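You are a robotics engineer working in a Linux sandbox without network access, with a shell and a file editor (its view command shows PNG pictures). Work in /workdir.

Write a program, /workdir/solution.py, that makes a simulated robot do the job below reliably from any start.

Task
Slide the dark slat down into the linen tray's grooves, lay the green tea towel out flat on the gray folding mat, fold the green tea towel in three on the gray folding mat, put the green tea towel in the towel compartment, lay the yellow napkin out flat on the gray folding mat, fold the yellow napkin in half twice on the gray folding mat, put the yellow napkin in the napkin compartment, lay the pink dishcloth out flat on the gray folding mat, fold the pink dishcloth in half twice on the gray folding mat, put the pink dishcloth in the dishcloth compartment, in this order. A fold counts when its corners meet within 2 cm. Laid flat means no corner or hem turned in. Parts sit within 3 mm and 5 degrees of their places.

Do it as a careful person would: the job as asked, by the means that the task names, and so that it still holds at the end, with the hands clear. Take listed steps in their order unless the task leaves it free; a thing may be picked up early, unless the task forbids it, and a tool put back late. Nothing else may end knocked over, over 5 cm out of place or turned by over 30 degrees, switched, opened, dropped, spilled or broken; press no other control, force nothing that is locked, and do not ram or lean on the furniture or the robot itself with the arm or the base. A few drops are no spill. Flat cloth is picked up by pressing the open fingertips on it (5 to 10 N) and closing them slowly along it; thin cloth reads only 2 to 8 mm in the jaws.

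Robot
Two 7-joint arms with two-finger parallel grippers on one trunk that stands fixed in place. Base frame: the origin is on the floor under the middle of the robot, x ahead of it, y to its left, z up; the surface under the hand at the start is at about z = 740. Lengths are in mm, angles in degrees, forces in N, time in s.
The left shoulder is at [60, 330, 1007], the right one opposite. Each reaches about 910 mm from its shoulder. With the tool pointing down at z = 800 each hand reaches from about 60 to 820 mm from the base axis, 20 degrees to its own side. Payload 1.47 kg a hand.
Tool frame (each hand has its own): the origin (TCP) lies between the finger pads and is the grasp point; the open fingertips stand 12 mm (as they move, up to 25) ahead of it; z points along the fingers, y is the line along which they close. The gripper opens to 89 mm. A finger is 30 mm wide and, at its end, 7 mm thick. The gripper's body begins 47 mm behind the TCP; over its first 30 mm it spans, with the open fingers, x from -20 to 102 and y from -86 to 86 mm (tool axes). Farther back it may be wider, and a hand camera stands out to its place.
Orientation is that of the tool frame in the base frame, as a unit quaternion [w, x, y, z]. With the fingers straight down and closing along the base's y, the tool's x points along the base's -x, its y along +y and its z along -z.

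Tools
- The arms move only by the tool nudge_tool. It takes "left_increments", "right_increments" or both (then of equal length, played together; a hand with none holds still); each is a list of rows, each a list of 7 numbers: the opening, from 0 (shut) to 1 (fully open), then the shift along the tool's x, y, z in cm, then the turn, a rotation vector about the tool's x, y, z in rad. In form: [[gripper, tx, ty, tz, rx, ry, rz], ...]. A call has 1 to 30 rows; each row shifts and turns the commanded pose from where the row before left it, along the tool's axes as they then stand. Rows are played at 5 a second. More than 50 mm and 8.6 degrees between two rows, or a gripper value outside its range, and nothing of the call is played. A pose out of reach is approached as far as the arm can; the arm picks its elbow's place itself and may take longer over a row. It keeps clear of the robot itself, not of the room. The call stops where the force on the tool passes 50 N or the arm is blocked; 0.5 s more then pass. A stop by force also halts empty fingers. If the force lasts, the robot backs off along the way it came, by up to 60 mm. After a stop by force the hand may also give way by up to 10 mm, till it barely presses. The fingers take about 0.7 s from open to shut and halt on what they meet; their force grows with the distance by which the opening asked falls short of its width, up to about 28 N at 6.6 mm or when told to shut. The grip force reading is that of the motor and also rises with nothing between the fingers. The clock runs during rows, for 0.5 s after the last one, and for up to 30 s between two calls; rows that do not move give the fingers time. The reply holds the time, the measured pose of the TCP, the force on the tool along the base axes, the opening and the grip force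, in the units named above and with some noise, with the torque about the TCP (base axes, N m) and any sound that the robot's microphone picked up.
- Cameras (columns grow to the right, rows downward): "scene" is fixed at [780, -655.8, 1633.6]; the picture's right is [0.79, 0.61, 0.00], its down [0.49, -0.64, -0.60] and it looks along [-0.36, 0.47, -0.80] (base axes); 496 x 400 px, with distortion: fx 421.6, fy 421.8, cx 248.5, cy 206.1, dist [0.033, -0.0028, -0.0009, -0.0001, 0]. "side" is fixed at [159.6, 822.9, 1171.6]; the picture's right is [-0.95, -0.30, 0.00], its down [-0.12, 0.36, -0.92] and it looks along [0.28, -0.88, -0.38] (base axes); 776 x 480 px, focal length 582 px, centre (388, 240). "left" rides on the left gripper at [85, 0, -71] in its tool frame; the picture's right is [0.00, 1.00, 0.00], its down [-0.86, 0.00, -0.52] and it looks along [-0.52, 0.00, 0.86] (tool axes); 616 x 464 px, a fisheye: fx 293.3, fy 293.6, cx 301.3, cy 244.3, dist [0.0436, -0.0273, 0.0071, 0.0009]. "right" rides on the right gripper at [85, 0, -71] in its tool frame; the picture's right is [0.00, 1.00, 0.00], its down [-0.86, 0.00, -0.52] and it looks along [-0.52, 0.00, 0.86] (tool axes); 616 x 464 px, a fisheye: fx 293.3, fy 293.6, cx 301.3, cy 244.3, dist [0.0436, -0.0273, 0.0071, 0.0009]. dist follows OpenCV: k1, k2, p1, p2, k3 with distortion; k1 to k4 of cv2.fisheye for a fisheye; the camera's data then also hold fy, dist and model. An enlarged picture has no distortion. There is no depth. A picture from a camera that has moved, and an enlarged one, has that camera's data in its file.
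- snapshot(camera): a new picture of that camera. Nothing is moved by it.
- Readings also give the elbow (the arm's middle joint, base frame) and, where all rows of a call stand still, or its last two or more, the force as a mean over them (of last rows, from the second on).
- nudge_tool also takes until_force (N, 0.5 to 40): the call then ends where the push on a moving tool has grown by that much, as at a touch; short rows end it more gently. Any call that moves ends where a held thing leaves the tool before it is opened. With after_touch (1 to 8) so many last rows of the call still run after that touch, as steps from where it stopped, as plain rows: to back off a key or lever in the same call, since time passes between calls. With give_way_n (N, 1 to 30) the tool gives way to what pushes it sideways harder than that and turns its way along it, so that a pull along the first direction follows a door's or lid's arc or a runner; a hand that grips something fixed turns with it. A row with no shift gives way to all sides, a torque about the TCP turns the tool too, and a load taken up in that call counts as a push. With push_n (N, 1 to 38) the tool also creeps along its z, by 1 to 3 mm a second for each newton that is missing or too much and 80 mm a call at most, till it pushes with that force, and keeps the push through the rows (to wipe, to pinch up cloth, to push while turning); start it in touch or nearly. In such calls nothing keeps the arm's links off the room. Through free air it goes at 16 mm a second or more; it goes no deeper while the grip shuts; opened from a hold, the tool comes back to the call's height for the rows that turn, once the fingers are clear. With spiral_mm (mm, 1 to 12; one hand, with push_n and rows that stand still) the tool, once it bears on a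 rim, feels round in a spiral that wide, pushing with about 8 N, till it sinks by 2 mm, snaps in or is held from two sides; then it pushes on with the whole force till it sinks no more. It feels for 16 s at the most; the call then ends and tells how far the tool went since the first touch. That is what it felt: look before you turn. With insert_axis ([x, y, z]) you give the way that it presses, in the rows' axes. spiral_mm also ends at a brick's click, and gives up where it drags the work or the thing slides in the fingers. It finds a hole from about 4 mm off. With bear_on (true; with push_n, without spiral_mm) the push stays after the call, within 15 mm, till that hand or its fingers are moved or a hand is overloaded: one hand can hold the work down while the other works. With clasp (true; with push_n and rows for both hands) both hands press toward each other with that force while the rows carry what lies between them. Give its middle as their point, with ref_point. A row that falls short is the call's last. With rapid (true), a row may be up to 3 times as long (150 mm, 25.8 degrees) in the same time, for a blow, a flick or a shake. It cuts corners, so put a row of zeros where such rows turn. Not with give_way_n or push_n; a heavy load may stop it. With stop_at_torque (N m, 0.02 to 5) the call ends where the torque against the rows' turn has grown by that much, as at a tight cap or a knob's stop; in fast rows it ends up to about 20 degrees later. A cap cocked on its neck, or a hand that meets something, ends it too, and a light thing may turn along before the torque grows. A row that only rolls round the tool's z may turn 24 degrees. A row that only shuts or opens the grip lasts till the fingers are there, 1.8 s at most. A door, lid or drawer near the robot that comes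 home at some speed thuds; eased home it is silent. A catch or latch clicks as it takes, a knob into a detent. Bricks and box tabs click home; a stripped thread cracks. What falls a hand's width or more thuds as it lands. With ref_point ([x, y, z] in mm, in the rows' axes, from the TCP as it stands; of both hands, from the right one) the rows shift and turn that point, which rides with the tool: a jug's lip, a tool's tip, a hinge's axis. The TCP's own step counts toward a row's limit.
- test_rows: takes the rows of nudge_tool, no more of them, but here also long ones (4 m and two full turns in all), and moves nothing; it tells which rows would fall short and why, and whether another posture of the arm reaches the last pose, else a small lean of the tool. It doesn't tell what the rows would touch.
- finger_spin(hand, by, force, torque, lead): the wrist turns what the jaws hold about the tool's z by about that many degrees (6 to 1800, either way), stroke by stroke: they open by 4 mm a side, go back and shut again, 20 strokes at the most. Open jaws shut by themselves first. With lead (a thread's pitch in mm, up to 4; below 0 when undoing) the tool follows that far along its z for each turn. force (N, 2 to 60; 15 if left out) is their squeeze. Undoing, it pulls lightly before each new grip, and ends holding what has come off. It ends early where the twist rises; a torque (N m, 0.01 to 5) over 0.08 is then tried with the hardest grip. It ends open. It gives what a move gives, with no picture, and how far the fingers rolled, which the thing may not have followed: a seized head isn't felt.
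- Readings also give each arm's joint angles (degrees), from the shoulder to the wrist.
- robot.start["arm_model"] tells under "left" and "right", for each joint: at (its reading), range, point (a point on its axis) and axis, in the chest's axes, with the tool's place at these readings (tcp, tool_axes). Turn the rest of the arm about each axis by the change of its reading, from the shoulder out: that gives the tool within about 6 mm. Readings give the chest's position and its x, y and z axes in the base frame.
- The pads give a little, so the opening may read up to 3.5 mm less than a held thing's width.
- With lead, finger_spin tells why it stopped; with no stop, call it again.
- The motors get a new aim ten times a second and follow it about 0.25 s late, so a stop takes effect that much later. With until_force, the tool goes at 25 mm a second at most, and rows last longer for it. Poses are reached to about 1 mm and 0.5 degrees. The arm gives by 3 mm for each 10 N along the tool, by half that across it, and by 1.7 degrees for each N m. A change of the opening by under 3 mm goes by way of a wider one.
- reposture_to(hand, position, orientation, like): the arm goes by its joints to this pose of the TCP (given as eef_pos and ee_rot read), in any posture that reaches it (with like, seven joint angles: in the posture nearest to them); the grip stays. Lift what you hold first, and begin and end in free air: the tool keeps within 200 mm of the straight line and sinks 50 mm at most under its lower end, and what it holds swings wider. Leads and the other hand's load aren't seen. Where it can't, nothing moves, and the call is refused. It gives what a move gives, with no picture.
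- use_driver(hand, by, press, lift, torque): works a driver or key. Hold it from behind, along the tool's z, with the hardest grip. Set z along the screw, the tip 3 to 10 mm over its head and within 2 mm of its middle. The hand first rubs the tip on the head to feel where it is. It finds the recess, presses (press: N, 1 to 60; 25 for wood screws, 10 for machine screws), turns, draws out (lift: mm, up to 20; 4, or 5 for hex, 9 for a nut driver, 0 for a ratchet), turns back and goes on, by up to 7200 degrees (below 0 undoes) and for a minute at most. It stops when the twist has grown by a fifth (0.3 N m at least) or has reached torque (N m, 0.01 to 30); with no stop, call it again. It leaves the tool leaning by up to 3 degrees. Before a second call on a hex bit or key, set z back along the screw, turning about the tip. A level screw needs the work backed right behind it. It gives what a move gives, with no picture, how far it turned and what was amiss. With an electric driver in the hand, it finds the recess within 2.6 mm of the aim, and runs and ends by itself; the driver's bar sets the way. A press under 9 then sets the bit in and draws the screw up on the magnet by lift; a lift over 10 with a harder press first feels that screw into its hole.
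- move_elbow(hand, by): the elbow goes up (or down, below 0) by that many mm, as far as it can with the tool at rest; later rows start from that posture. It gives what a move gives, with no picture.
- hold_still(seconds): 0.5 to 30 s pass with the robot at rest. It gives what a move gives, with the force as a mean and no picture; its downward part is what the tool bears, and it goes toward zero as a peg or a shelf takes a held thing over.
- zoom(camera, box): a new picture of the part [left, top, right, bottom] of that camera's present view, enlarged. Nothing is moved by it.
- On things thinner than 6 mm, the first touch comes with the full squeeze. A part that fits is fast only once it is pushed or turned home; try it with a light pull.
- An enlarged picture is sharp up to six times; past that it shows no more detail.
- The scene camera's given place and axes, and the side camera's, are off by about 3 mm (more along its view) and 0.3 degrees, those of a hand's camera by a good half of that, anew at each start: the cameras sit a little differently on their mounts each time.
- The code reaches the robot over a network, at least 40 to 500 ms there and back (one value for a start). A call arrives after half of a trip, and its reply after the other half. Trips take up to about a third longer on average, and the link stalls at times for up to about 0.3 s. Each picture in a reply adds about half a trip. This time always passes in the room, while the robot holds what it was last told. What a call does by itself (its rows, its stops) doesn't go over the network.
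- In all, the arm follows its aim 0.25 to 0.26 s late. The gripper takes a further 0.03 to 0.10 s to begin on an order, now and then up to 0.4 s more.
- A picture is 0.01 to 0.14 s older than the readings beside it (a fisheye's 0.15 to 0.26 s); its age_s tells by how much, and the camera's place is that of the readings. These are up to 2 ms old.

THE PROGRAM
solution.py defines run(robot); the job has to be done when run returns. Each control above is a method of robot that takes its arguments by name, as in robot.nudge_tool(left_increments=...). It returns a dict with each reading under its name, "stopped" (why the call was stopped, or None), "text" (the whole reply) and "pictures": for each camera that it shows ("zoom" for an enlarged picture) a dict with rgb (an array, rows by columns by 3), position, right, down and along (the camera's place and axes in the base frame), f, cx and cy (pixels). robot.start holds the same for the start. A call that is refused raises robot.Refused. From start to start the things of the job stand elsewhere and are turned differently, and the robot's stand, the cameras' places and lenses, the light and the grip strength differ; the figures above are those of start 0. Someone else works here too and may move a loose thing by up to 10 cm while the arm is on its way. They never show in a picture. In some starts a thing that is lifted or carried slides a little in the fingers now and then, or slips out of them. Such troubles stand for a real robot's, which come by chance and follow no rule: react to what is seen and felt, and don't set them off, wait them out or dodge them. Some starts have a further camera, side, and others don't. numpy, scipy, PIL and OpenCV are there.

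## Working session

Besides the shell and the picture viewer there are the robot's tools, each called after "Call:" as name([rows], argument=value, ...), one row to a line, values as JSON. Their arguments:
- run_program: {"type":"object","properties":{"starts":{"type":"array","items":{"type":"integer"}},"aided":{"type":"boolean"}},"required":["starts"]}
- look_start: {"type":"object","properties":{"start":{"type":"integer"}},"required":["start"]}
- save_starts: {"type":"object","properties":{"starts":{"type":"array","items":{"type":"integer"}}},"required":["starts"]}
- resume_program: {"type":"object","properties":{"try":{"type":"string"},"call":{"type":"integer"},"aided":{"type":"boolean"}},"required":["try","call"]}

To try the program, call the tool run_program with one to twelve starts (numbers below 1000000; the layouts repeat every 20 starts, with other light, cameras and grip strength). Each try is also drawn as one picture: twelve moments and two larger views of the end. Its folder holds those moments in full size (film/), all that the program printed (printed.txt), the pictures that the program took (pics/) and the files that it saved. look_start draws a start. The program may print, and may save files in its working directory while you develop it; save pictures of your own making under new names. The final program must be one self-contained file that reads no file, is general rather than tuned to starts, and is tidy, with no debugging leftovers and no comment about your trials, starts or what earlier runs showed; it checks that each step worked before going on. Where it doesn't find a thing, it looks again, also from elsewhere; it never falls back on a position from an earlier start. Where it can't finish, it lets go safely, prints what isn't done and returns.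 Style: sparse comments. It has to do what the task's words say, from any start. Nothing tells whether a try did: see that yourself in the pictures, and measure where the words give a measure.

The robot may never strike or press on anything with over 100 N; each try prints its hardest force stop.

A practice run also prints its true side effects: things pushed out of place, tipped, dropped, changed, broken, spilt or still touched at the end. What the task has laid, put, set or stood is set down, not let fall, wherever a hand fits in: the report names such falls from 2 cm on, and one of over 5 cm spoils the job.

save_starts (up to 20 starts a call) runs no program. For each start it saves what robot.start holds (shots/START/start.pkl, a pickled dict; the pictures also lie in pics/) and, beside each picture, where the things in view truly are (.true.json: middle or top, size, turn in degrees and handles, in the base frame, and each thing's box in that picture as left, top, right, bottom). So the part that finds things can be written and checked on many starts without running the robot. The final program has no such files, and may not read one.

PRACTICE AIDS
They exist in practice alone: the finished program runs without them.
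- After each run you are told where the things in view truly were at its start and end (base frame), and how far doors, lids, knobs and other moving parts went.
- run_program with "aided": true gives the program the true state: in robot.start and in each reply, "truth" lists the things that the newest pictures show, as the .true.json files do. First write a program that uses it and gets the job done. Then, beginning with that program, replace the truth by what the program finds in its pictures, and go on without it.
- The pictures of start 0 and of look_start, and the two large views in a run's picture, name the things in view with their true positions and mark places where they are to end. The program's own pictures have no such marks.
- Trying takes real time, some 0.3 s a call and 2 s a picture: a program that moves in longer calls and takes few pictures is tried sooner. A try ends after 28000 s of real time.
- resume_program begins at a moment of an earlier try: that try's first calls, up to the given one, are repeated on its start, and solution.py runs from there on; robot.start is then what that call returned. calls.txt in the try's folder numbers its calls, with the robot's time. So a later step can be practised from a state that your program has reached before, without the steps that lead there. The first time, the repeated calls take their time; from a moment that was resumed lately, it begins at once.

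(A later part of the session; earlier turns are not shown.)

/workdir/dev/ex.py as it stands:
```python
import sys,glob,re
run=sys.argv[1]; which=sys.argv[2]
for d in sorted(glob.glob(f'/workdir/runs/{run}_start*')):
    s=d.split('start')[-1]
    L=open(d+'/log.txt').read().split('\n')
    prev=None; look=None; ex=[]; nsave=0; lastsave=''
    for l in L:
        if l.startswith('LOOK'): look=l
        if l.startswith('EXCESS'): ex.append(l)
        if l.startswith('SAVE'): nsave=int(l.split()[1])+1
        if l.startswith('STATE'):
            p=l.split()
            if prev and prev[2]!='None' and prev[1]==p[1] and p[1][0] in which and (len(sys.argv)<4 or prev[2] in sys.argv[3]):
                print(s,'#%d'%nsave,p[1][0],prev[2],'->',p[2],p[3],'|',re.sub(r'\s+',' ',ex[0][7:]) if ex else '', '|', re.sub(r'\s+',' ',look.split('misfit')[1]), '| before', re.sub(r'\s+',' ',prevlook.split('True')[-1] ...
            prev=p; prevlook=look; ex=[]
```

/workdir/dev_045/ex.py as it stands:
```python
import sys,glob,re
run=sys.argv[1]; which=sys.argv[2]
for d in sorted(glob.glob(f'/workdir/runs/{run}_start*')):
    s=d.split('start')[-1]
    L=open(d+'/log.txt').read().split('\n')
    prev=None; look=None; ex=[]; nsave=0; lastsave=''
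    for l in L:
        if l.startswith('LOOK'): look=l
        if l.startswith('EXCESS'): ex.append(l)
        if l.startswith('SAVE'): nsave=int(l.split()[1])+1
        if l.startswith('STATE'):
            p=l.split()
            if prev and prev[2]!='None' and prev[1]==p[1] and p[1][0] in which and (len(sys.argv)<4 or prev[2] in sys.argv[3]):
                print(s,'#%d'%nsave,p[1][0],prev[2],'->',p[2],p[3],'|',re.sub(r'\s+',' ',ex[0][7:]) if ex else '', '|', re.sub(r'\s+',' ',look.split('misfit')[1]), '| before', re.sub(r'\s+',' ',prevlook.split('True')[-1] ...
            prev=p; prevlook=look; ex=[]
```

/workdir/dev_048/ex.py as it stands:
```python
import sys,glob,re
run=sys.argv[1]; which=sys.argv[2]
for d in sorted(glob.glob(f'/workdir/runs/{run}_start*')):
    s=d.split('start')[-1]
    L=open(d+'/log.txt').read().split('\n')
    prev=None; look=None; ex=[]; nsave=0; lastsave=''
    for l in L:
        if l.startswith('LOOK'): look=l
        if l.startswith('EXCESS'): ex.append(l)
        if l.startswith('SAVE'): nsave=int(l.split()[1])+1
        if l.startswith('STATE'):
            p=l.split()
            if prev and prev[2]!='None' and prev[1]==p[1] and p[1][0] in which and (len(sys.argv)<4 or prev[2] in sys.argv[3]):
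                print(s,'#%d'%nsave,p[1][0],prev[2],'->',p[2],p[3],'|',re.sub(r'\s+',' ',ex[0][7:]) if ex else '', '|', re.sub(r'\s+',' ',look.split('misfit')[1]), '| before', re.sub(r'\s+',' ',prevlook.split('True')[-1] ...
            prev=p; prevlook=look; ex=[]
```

View /tmp/o.png

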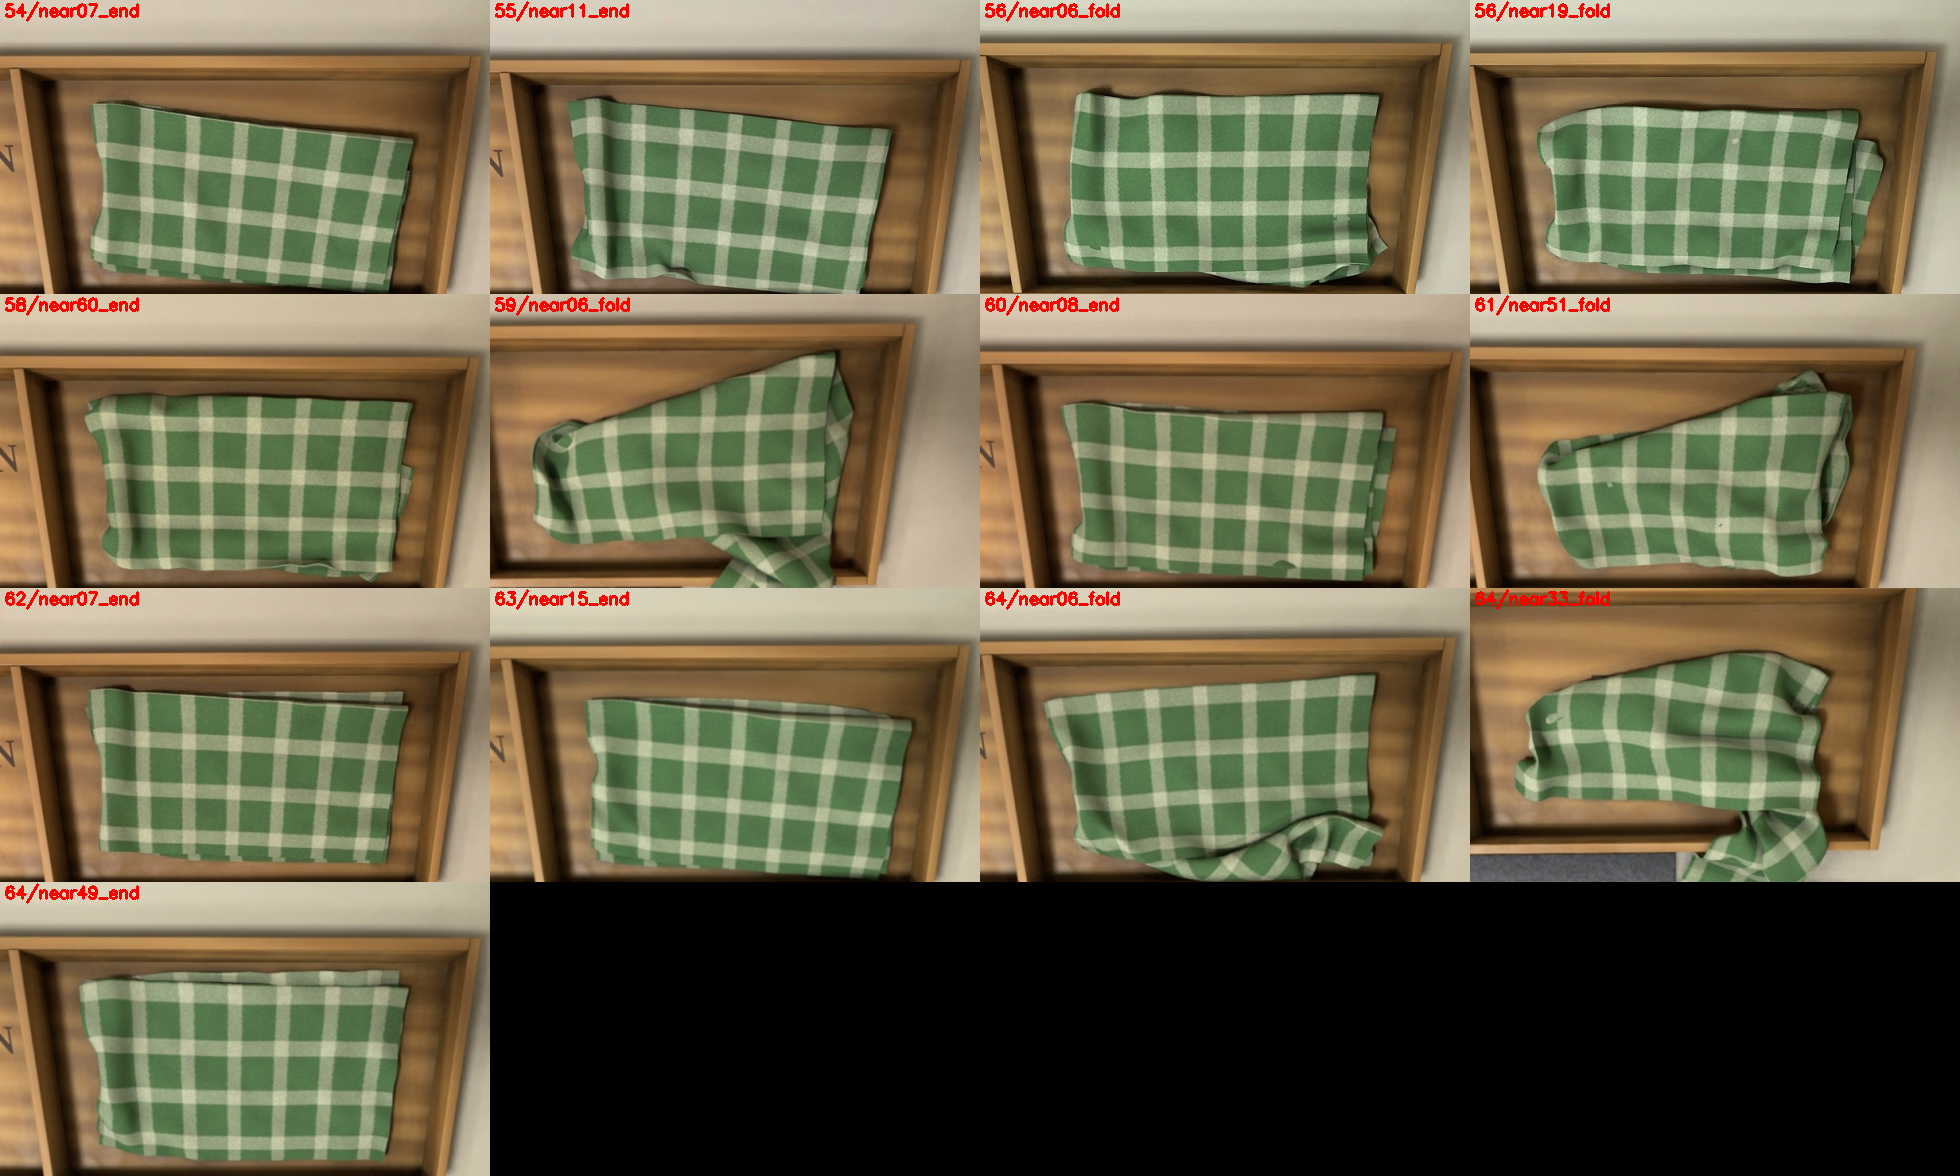

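```bash
cd /workdir/runs; python3 ../dev/ex.py 045 g 1 | awk '{print $1, substr($2,2)-1, $6}' | while read s n o; do echo "== $s $n $o"; grep -A9 "^SAVE $n " 045_start$s/log.txt | grep -B2 -A3 "^PRESS" | grep -v "^P" | sed 's/ q \[[^]]*\]//g' | cut -c1-110; done; echo 44; grep -A9 "^SAVE 15 " 048_start44/log.txt | grep -B2 -A3 "^PRESS" | grep -v "^P" | cut -c1-150; F=$(python3 ../dev/ex.py 045 g 1 | awk '{n=substr($2,2); printf "045_start%s/near%02d_fold.jpg ",$1,n-1}'); python3 - $F 048_start44/near15_fold.jpg <<'E'
import sys,cv2,numpy as np,re
ims=[]
for f in sys.argv[1:]:
    im=cv2.imread(f); h,w=im.shape[:2]; im=im[int(h*.76):,int(w*.25):int(w*.8)].astype(float); im=np.clip(im*(230/np.percentile(im.max(2),92)),0,255).astype(np.uint8)
    im=cv2.resize(im,(620,270),interpolation=cv2.INTER_CUBIC); cv2.putText(im,f[9:-9],(4,20),0,0.7,(0,0,255),2); ims.append(im)
while len(ims)%3: ims.append(ims[0]*0)
cv2.imwrite('/tmp/o.png',np.vstack([np.hstack(ims[i:i+3]) for i in range(0,len(ims),3)]))
E
```

```text
== 54 5 2
  206.3 n3 r [299, 101, 743, -90, 5, 0, 53] err [-0.8, 0.8, 1.1, -0.1] F [0.0, -0.1, 0.1] w 53.2 
  207.7 n3 r [299, 101, 741, -90, 5, 0, 53] err [-0.6, 0.8, 2.9, -0.0] F [-0.0, 0.4, 3.2] w 53.2 
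  210.6 n11 r [326, 101, 750, -90, 5, 0, 0] err [-0.6, -0.1, 0.1, -0.0] F [0.2, -0.4, 0.1] w 6.4 
  215.9 n23 r [654, -497, 1028, -180, 0, 0, 0] err [-0.6, 0.2, -6.8, 0.2] F [0.7, -0.2, -0.2] w 4.7 
== 55 9 2
  287.8 n7 r [296, 115, 745, -90, 5, 0, 53] err [-0.2, -0.7, -0.3, 0.1] F [0.2, -0.3, -0.1] w 53.4 
  289.1 n3 r [296, 115, 743, -90, 5, 0, 53] err [-0.9, -0.2, 0.9, 0.1] F [0.6, -0.1, 2.4] w 53.4 
  292.0 n11 r [324, 115, 752, -90, 5, 0, 0] err [0.2, -1.1, -1.1, -0.2] F [0.1, 0.2, -0.0] w 5.1 
  298.2 n24 r [654, -493, 1033, -180, 0, 0, 0] err [1.3, -0.2, -1.3, 0.0] F [-0.2, -0.5, -1.2] w 5.0 
== 56 5 None
  198.5 n7 r [295, 79, 745, -86, 5, 0, 53] err [-0.6, -0.2, -0.5, -0.2] F [0.0, -0.1, 0.1] w 52.2 
  199.7 n3 r [295, 79, 743, -86, 5, 0, 53] err [-0.4, 0.1, 1.1, -0.2] F [-0.2, -0.8, 3.2] w 52.8 
  202.4 n11 r [322, 81, 752, -86, 5, 0, 0] err [-0.4, -0.5, -0.5, -0.2] F [-0.2, -0.1, 0.1] w 9.7 
  207.6 n23 r [651, -498, 1032, -180, 0, 0, 0] err [-0.2, -1.1, -1.1, 0.1] F [-0.5, 0.0, 0.5] w 4.1 
== 56 18 None
  526.3 n7 r [290, 87, 745, -88, 5, 0, 51] err [-1.3, 0.4, -1.0, 0.0] F [0.8, 0.4, 1.8] w 50.7 
  527.5 n3 r [290, 87, 743, -88, 5, 0, 51] err [-1.9, 0.4, 0.6, 0.0] F [-0.2, -0.5, 4.5] w 51.2 
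  530.2 n11 r [317, 88, 752, -88, 5, 0, 0] err [-0.7, 0.1, -0.9, 0.2] F [-0.1, -0.2, 0.1] w 7.3 
  535.6 n23 r [651, -498, 1031, -180, 0, 0, 0] err [-2.4, -0.3, -0.2, 0.1] F [0.6, -0.4, 0.1] w 3.7 
== 58 58 2
  1644.6 n3 r [291, 114, 743, -98, 5, -1, 49] err [-0.8, 0.4, 1.1, -0.0] F [0.0, -1.1, 1.8] w 48.9 
  1646.2 n3 r [291, 114, 741, -98, 5, -1, 49] err [-0.7, 0.4, 2.9, -0.1] F [-0.3, -1.0, 4.2] w 49.3 
  1649.1 n10 r [317, 110, 750, -98, 5, -1, 0] err [-0.5, 0.0, 0.9, 0.1] F [-0.2, -0.2, 0.2] w 5.6 
  1654.8 n23 r [655, -497, 1033, -180, 0, 0, 0] err [-0.5, 2.6, -0.3, -0.0] F [-0.2, -0.3, -0.3] w 5.2 
== 59 5 None
  200.3 n7 r [297, 99, 745, -91, 5, 0, 53] err [0.8, -0.1, -0.1, -0.0] F [-0.1, 0.2, -0.3] w 53.1 
  201.6 n3 r [297, 99, 743, -91, 5, 0, 53] err [0.9, -0.1, 1.1, -0.0] F [-0.2, -1.2, 2.8] w 53.7 
  204.5 n11 r [324, 98, 752, -91, 5, 0, 0] err [-0.5, 0.6, -0.3, 0.1] F [-0.2, -0.3, -0.1] w 8.3 
  210.0 n23 r [653, -494, 1031, -180, 0, 0, 0] err [-0.2, 4.1, -4.0, -0.0] F [0.0, 0.3, -0.3] w 6.8 
== 60 6 2
  208.7 n7 r [291, 99, 745, -88, 5, 0, 53] err [0.0, -1.1, -0.2, 0.1] F [-0.1, -0.2, 0.3] w 53.0 
  209.9 n3 r [291, 99, 743, -88, 5, 0, 53] err [-0.0, -0.7, 0.9, 0.1] F [-0.1, -1.0, 2.6] w 53.0 
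  212.7 n11 r [319, 100, 752, -88, 5, 0, 0] err [0.1, 0.3, -0.4, 0.0] F [-0.1, -0.1, 0.5] w 7.3 
  218.6 n23 r [655, -495, 1034, -180, 0, 0, 0] err [-0.4, -0.1, -0.8, 0.1] F [-0.5, 0.2, 0.0] w 5.4 
== 61 50 None
  1367.0 n8 r [288, 94, 836, -89, 5, 0, 46] err [3.4, -2.8, -3.3, -0.0] F [0.0, 0.3, 0.3] w 45.4 
  1369.2 n7 r [288, 94, 745, -89, 5, 0, 46] err [2.9, -0.8, 0.8, -0.0] F [-0.2, -0.6, 3.8] w 46.2 
  1372.0 n10 r [312, 94, 754, -89, 5, 0, 0] err [1.5, -2.1, -0.1, 0.2] F [-0.1, -0.2, 0.1] w 9.4 
  1377.5 n23 r [655, -495, 1033, -180, 0, 0, 0] err [1.4, 0.0, -1.5, -0.0] F [0.6, 0.0, 0.4] w 8.5 
== 62 5 2
  224.2 n7 r [290, 91, 745, -92, 5, 0, 50] err [-0.6, -0.6, -0.8, 0.0] F [-0.1, 0.0, -0.0] w 50.5 
  225.5 n3 r [290, 91, 743, -92, 5, 0, 50] err [-0.3, -0.3, 1.0, 0.0] F [-0.7, -0.2, 3.2] w 50.8 
  228.4 n11 r [316, 90, 752, -92, 5, 0, 0] err [1.3, -1.3, -1.2, 0.0] F [-0.4, -0.3, 0.0] w 6.1 
  233.9 n23 r [653, -501, 1033, -180, 0, 0, 0] err [0.2, -2.6, -1.1, 0.2] F [0.4, -0.7, -0.6] w 4.6 
== 63 13 2
  374.8 n3 r [288, 102, 743, -90, 5, 0, 52] err [0.6, -0.3, 1.1, 0.1] F [0.6, -1.2, 1.8] w 52.3 
  376.0 n3 r [288, 102, 741, -90, 5, 0, 52] err [-0.5, -0.3, 2.6, 0.1] F [0.1, -2.2, 4.7] w 52.6 
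  378.9 n11 r [315, 102, 750, -90, 5, 0, 0] err [0.1, -0.1, 0.0, -0.4] F [-0.5, 0.1, 0.7] w 8.1 
  384.2 n23 r [649, -497, 1033, -180, 0, 0, 0] err [-1.4, -0.3, -0.0, -0.1] F [0.5, -0.9, -0.2] w 6.0 
== 64 5 None
  247.5 n3 r [290, 81, 743, -86, 5, 0, 50] err [-4.0, 0.3, 1.1, -0.3] F [-0.0, -0.3, -0.0] w 49.5 
  248.8 n3 r [290, 81, 741, -86, 5, 0, 50] err [-5.2, 1.0, 2.6, -0.2] F [-2.3, -2.6, 4.3] w 50.7 
  251.6 n10 r [316, 83, 750, -86, 5, 0, 0] err [-4.4, 1.3, 1.2, -0.1] F [0.1, 0.2, 0.5] w 6.8 
  257.0 n23 r [655, -495, 1035, -180, 0, 0, 0] err [-6.3, -5.1, 4.7, 0.1] F [-0.4, 0.2, -1.0] w 4.4 
== 64 32 None
  890.6 n7 r [283, 72, 836, -90, 5, 0, 40] err [0.3, 4.6, -2.1, 0.0] F [0.0, 0.5, -0.1] w 39.7 
  892.7 n7 r [283, 72, 746, -90, 5, 0, 40] err [-1.8, 1.7, 0.3, 0.0] F [-3.3, -3.4, 9.9] w 40.9 
  895.2 n9 r [304, 72, 755, -90, 5, 0, 0] err [-0.6, 3.4, -4.3, 0.0] F [-0.0, 0.4, 0.1] w 2.4 
  900.7 n23 r [655, -495, 1033, -180, 0, 0, 0] err [-3.7, -0.1, -3.6, -0.0] F [0.3, -0.3, -0.9] w 2.4 
== 64 47 2
  1251.2 n7 r [285, 97, 746, -90, 5, 0, 41] err [-3.0, -0.4, 0.4, 0.1] F [-0.3, 0.2, 0.5] w 41.0 
  1252.5 n3 r [285, 97, 744, -90, 5, 0, 41] err [-2.9, -0.2, 2.0, 0.1] F [-0.8, -0.7, 3.5] w 41.0 
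  1255.2 n10 r [307, 97, 751, -90, 5, 0, 0] err [-2.5, 1.4, 0.8, 0.1] F [0.1, -0.1, -0.1] w 4.8 
  1260.5 n23 r [655, -497, 1030, -180, 0, 0, 0] err [-0.6, -3.1, 0.4, 0.3] F [0.3, 0.2, -0.1] w 4.5 
44
  345.2 n7 r [293, 91, 744, -92, 4, 0, 56] err [-2.3, -2.3, 2.0, -0.0] F [0.4, 0.2, 0.1] w 56.4 q [25, 25, 36, 127, -32, 35, -1] 
  346.4 n3 r [293, 91, 742, -92, 4, 0, 56] err [-1.9, -2.5, 2.9, -0.0] F [-0.2, -0.1, 2.7] w 56.4 q [25, 25, 36, 127, -32, 35, -2] 
  349.2 n11 r [322, 90, 751, -92, 4, 0, 0] err [-2.6, -3.4, 1.2, 0.2] F [-0.3, 0.2, 0.2] w 4.4 q [23, 26, 36, 124, -32, 36, -6] 
  354.2 n22 r [652, -495, 1018, -180, 0, 0, 0] err [1.0, -1.4, 1.3, 0.4] F [-0.4, 0.0, -0.2] w 4.4 q [-24, 30, 13, 64, -6, 86, -12] 
```

View /tmp/o.png

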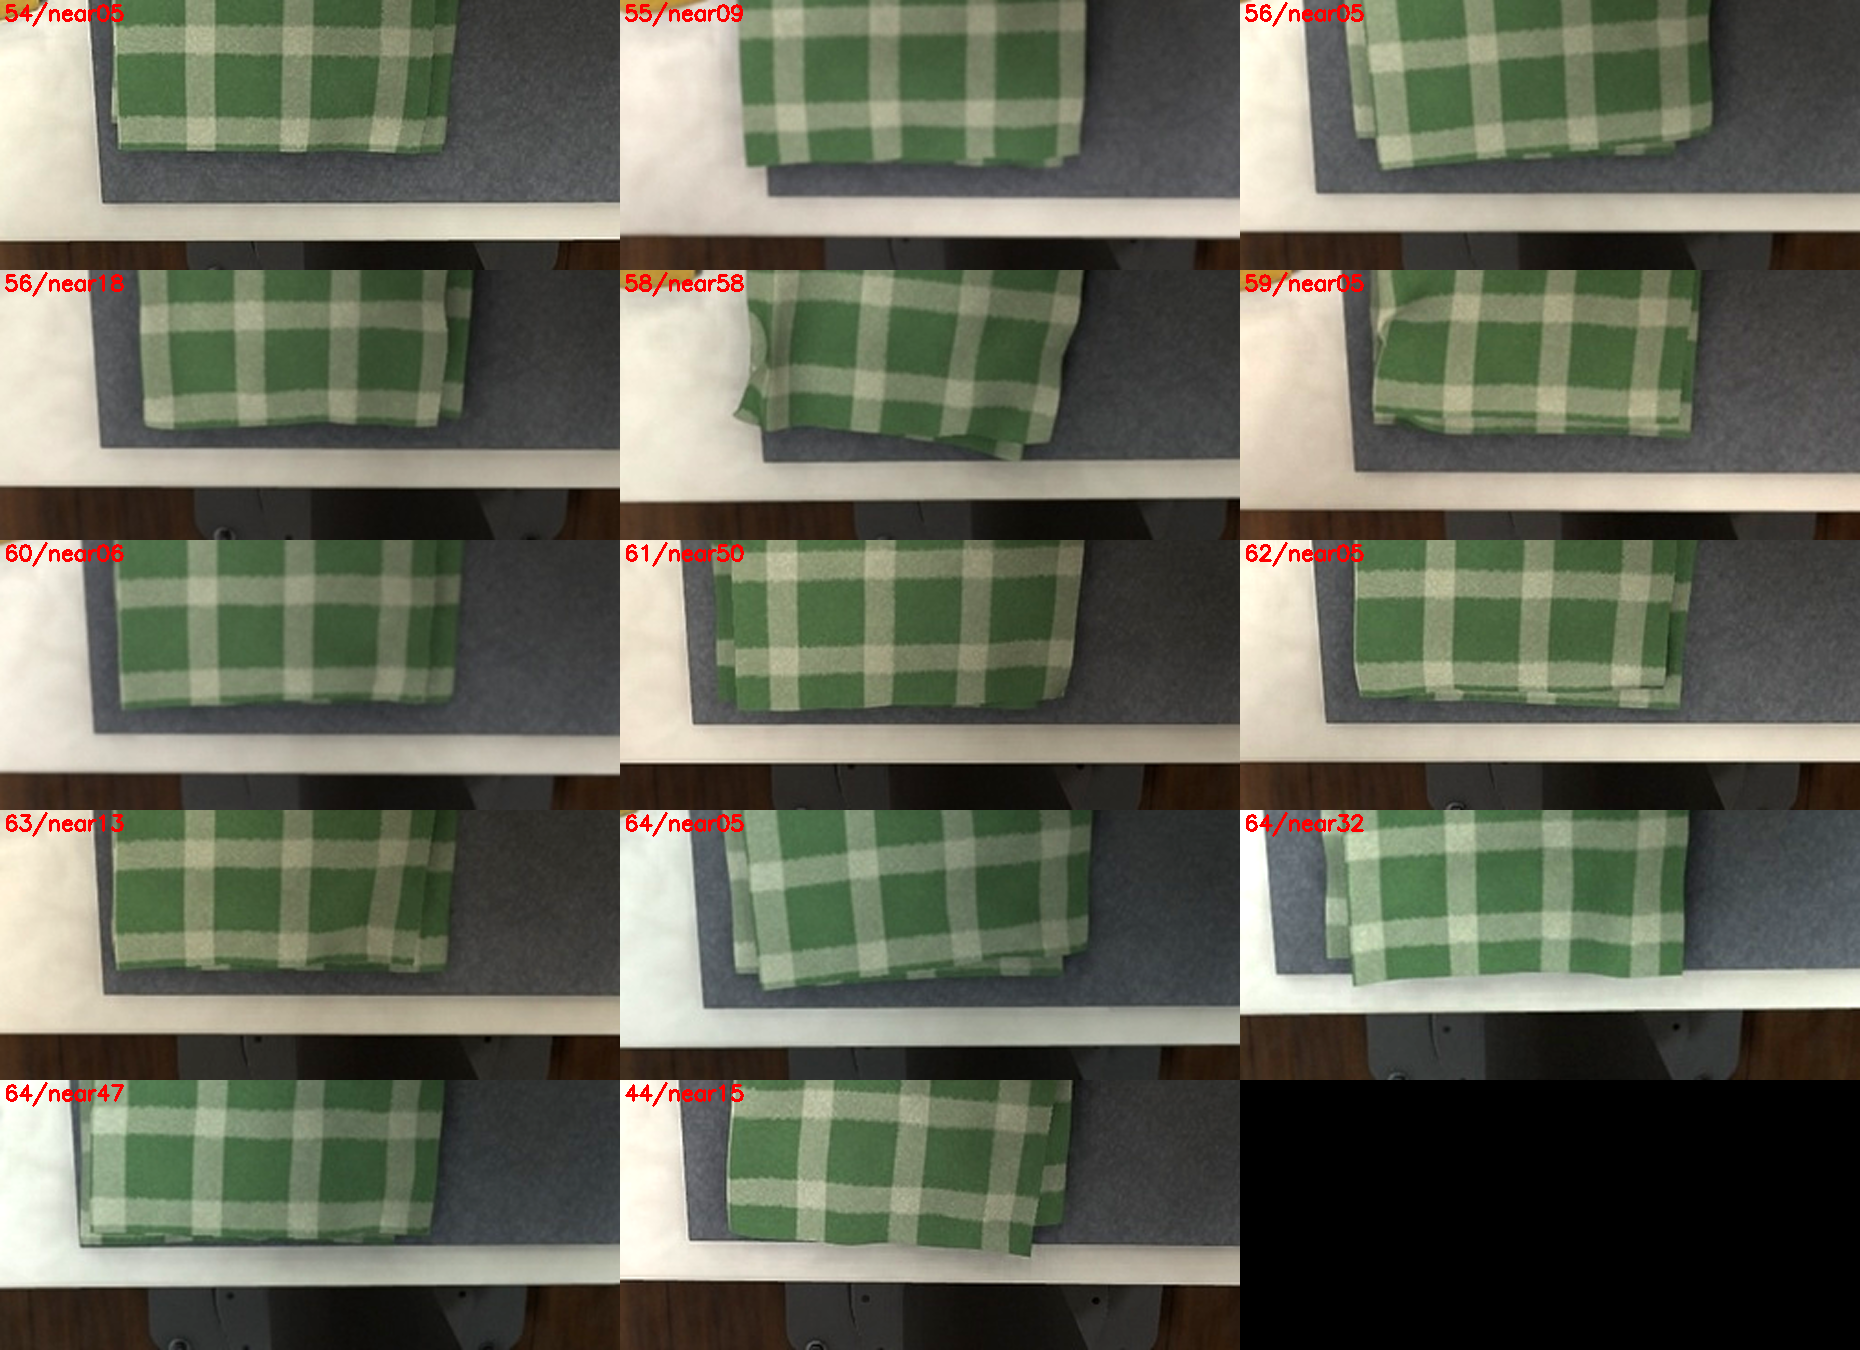

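```bash
cd /workdir; grep -n "box.size\[0\] / 2" dev_0*/p7_cloth.py | cut -c1-170; grep -n "roll_out(\|tip_over(\[" dev_0*/p7_cloth.py | cut -c1-150; grep -hE "\[6[0-9][0-9], (-[3-7][0-9]|1[1-4][0-9]), 7[56][0-9], -?[0-9]+, (2[5-9]|3[0-9]|4[0-9]), " runs/0[1-4]*/log.txt | cut -c1-130 | head -20; sed -n 95,150p dev/p2_see.py; ls runs/048_start50/film
```

```text
dev_018/p7_cloth.py:390:        start, end = box.xy - ahead * (box.size[0] / 2 + (10 if self.oblong else 25)), box.xy + ahead * (length / 2 - inset)
dev_028/p7_cloth.py:405:            side, way, wall, layers, lean = self.mat.yaw + 90 * VAR.get("end", 1), box.yaw, box.size[0] / 2, 4, 22
dev_037/p7_cloth.py:414:            side, way, wall, layers, lean = self.mat.yaw, box.yaw, box.size[0] / 2, 4, 22
dev_040/p7_cloth.py:403:            way, wall, layers, lean = box.yaw, box.size[0] / 2, 4, 22
dev_041/p7_cloth.py:433:            way, wall, layers, lean = box.yaw, box.size[0] / 2, 4, 22
dev_044/p7_cloth.py:433:            way, wall, layers, lean = box.yaw, box.size[0] / 2, 4, 22
dev_045/p7_cloth.py:437:            way, wall, layers, lean = box.yaw, box.size[0] / 2, 4, 22
dev_048/p7_cloth.py:457:            way, wall, layers, bite, lean = box.yaw, box.size[0] / 2, 4, 52.0, 22
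dev_028/p7_cloth.py:396:        self.fingers.roll_out("right", 40, self.BITE)
dev_028/p7_cloth.py:415:        self.fingers.roll_out(hand, 26, self.BITE - 10 if self.oblong else VAR["stroke"])
dev_037/p7_cloth.py:405:        self.fingers.roll_out(HANDS, way, 30, VAR["stroke"])
dev_037/p7_cloth.py:424:        self.fingers.roll_out([hand], way, 26, 12)
dev_040/p7_cloth.py:415:        self.fingers.roll_out([hand], way, 26, 12)
dev_041/p7_cloth.py:424:        self.fingers.roll_out(HANDS, way, 26, VAR["stroke"])
dev_041/p7_cloth.py:443:        self.fingers.roll_out([hand], way, 26, 12)
dev_044/p7_cloth.py:443:        self.fingers.roll_out([hand], way, 26, 12)
dev_045/p7_cloth.py:447:        self.fingers.roll_out([hand], way, 26, 12)
dev_048/p7_cloth.py:472:        self.fingers.roll_out([hand], way, 26, VAR.get("stroke", bite / 2 - 10))
        mask = cv2.morphologyEx(cv2.morphologyEx(mask, cv2.MORPH_CLOSE, disc(5)), cv2.MORPH_OPEN, disc(3))
        labels, count = ndimage.label(mask)
        if not count:
            return mask > 0
        weight = ndimage.sum(sure, labels, range(1, count + 1))
        return ndimage.binary_fill_holes(labels == 1 + np.argmax(weight)) & (weight.max() * self.res ** 2 > 300)


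class Tip(NamedTuple):
    """A point of a cloth's outline, with the directions and straight lengths of its two edges."""
    at: np.ndarray
    angle: float
    inward: np.ndarray
    edges: tuple
    runs: tuple
    index: int

    @property
    def squareness(self):
        """From 0 to 1, how much it looks like a free corner of the cloth."""
        return math.exp(-((self.angle - 90) / 22) ** 2) * min(1, min(self.runs) / 50)


class Shape:
    """A cloth's outline as seen from above, a point every millimetre."""

    def __init__(self, plan, mask):
        self.plan, self.mask = plan, mask
        self.area = mask.sum() * plan.res ** 2
        self.centre = plan.place(ndimage.center_of_mass(mask))
        self.whole = bool(plan.seen[ndimage.binary_dilation(mask, iterations=3)].all()
                          and not (mask[[0, -1]].any() or mask[:, [0, -1]].any()))
        line = max(cv2.findContours(mask.astype(np.uint8), cv2.RETR_EXTERNAL, cv2.CHAIN_APPROX_NONE)[0], key=len)
        line = ndimage.gaussian_filter1d(plan.place(line[:, 0, ::-1]), 1.5, axis=0, mode="wrap")
        if cv2.contourArea(line.astype(np.float32), True) < 0:
            line = line[::-1]
        line = np.vstack([line, line[:1]])
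        along = np.r_[0, np.cumsum(np.linalg.norm(np.diff(line, axis=0), axis=1))]
        self.line = np.stack([np.interp(np.arange(int(along[-1])), along, line[:, i]) for i in (0, 1)], 1)
        self.tips, self.quad = self.find_tips(), Quad(self.line)
        other = ((plan.red > 0.16) | (plan.red < -0.1)) & plan.seen & ~ndimage.binary_dilation(mask, iterations=4)
        self.room = ndimage.distance_transform_edt(~ndimage.binary_opening(other, iterations=2)) * plan.res
        level = cv2.GaussianBlur(np.log(plan.light + 4), (0, 0), 1.0)
        self.slope = np.gradient(level) * ndimage.binary_erosion(mask, iterations=5)

    def weave(self, a, b, inward):
        """Up to 1, how well the pattern follows the line from a to b, on its inner side and in its worse half."""
        points = np.linspace(a, b, 120)[:, None] + np.arange(10, 50, 2)[:, None] * inward
        slope = self.plan.sample(self.slope[0], points) + 1j * self.plan.sample(self.slope[1], points)
        turned = (np.abs(slope) * np.exp(4j * (np.angle(slope) - math.radians(bearing(b - a))))).reshape(2, -1)
        return float((turned.real.sum(1) / (np.abs(turned).sum(1) + 1e-9)).min())

    def seams(self, depth):
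        """The area of thin dark lines, such as hems and kinks cast, that lie that deep inside the outline."""
        level = np.log(cv2.GaussianBlur(self.plan.rgb[..., 0], (0, 0), 0.6) + 4)
        dark = cv2.morphologyEx(level, cv2.MORPH_BLACKHAT, cv2.getStructuringElement(cv2.MORPH_ELLIPSE, (7, 7))) > 0.1
00_0s.png
01_26s.png
02_50s.png
03_76s.png
04_101s.png
05_127s.png
06_151s.png
07_190s.png
08_240s.png
09_304s.png
10_377s.png
11_455s.png
```

```bash
cd /workdir; python3 - <<'E'
import cv2,glob,numpy as np
fs=['runs/048_start50/film/10_377s.png','runs/048_start50/film/05_127s.png','runs/048_start50/film/06_151s.png','start0/pics/000_side.png']
ims=[cv2.imread(f) for f in fs]; print([i.shape for i in ims])
ims=[cv2.resize(i,(950,int(950*i.shape[0]/i.shape[1]))) for i in ims]; h=max(i.shape[0] for i in ims); ims=[np.pad(i,((0,h-i.shape[0]),(0,0),(0,0))) for i in ims]
cv2.imwrite('/tmp/o.png',np.vstack([np.hstack(ims[:2]),np.hstack(ims[2:])]))
E
grep -h "^STRETCH\|would meet" runs/04[0-8]*/log.txt | grep -c "would meet"; grep -n "tray" runs/045_start*/log.txt | head -3; grep -h "^SETBACK" runs/045*/log.txt | cut -c1-75 | sed 's/row [0-9]*//' | sort | uniq -c; grep -ho "its limit at [0-9]* N" runs/04*/log.txt | sort | uniq -c
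```

```text
[(400, 640, 3), (400, 640, 3), (400, 640, 3), (480, 776, 3)]
15
runs/045_start55/log.txt:1421:  2002.5 n9 l [319, 118, 751, 262, 0, 0, 0] err [4.7, -4.0, 1.5, 0.3] F [10.1, -0.7, -0.3] w 2.7 q [6, -2, 34, 157, 1, 23, 121] | r [506, 99, 753, -91, 0, 0, 0] err [-12.0, 1.6, -7.1, 0.4] F [-9.8, 1.4, 1.1] w 2.5 q [22, 46, 29, 90, -26, 52, -30] STOP astray // left joints allow a turn about the tool's z of: [290.0, -50.0] / right joints allow a turn about the tool's z of: [250.0, -160.0] / stops so far: 2, the hardest at 50 N
runs/045_start55/log.txt:1422:  2003.8 n9 l [319, 118, 751, 262, 0, 0, 0] err [4.7, -4.0, 1.5, 0.3] F [9.9, -1.0, -0.7] w 2.7 q [6, -2, 34, 157, 1, 23, 121] | r [506, 99, 753, -91, 0, 0, 0] err [-12.0, 1.6, -7.1, 0.4] F [-9.9, 1.1, 1.2] w 2.5 q [22, 46, 29, 90, -26, 52, -30] STOP astray // stops so far: 2, the hardest at 50 N
runs/045_start57/log.txt:58:  84.0 n11 r [400, -370, 980, -180, 0, 0, 40] err [-17.9, -27.7, 24.0, 91.3] F [0.0, -0.5, 0.5] w 40.1 q [-150, -110, 24, 122, 67, 155, 176] STOP astray // right hand out of reach, approached as far as the arm can: row 1 (row 1: the arm would meet the robot's body; short by 3.0 mm and 8.0 degrees) / right joints allow a turn about the tool's z of: [0.0, -360.0]
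      8 SETBACK a hand could not get to its place
     15 SETBACK stopped in  (left hand): the force on the tool passed its limi
      2 SETBACK stopped in  (left hand): the held thing left the tool; the co
      6 SETBACK stopped in  (right hand): the force on the tool passed its lim
      1 SETBACK stopped in  (right hand): the held thing left the tool; the co
      6 SETBACK the cloth slipped out
      2 SETBACK the fingers closed on nothing
     86 its limit at 50 N
      3 its limit at 54 N
      3 its limit at 56 N
```

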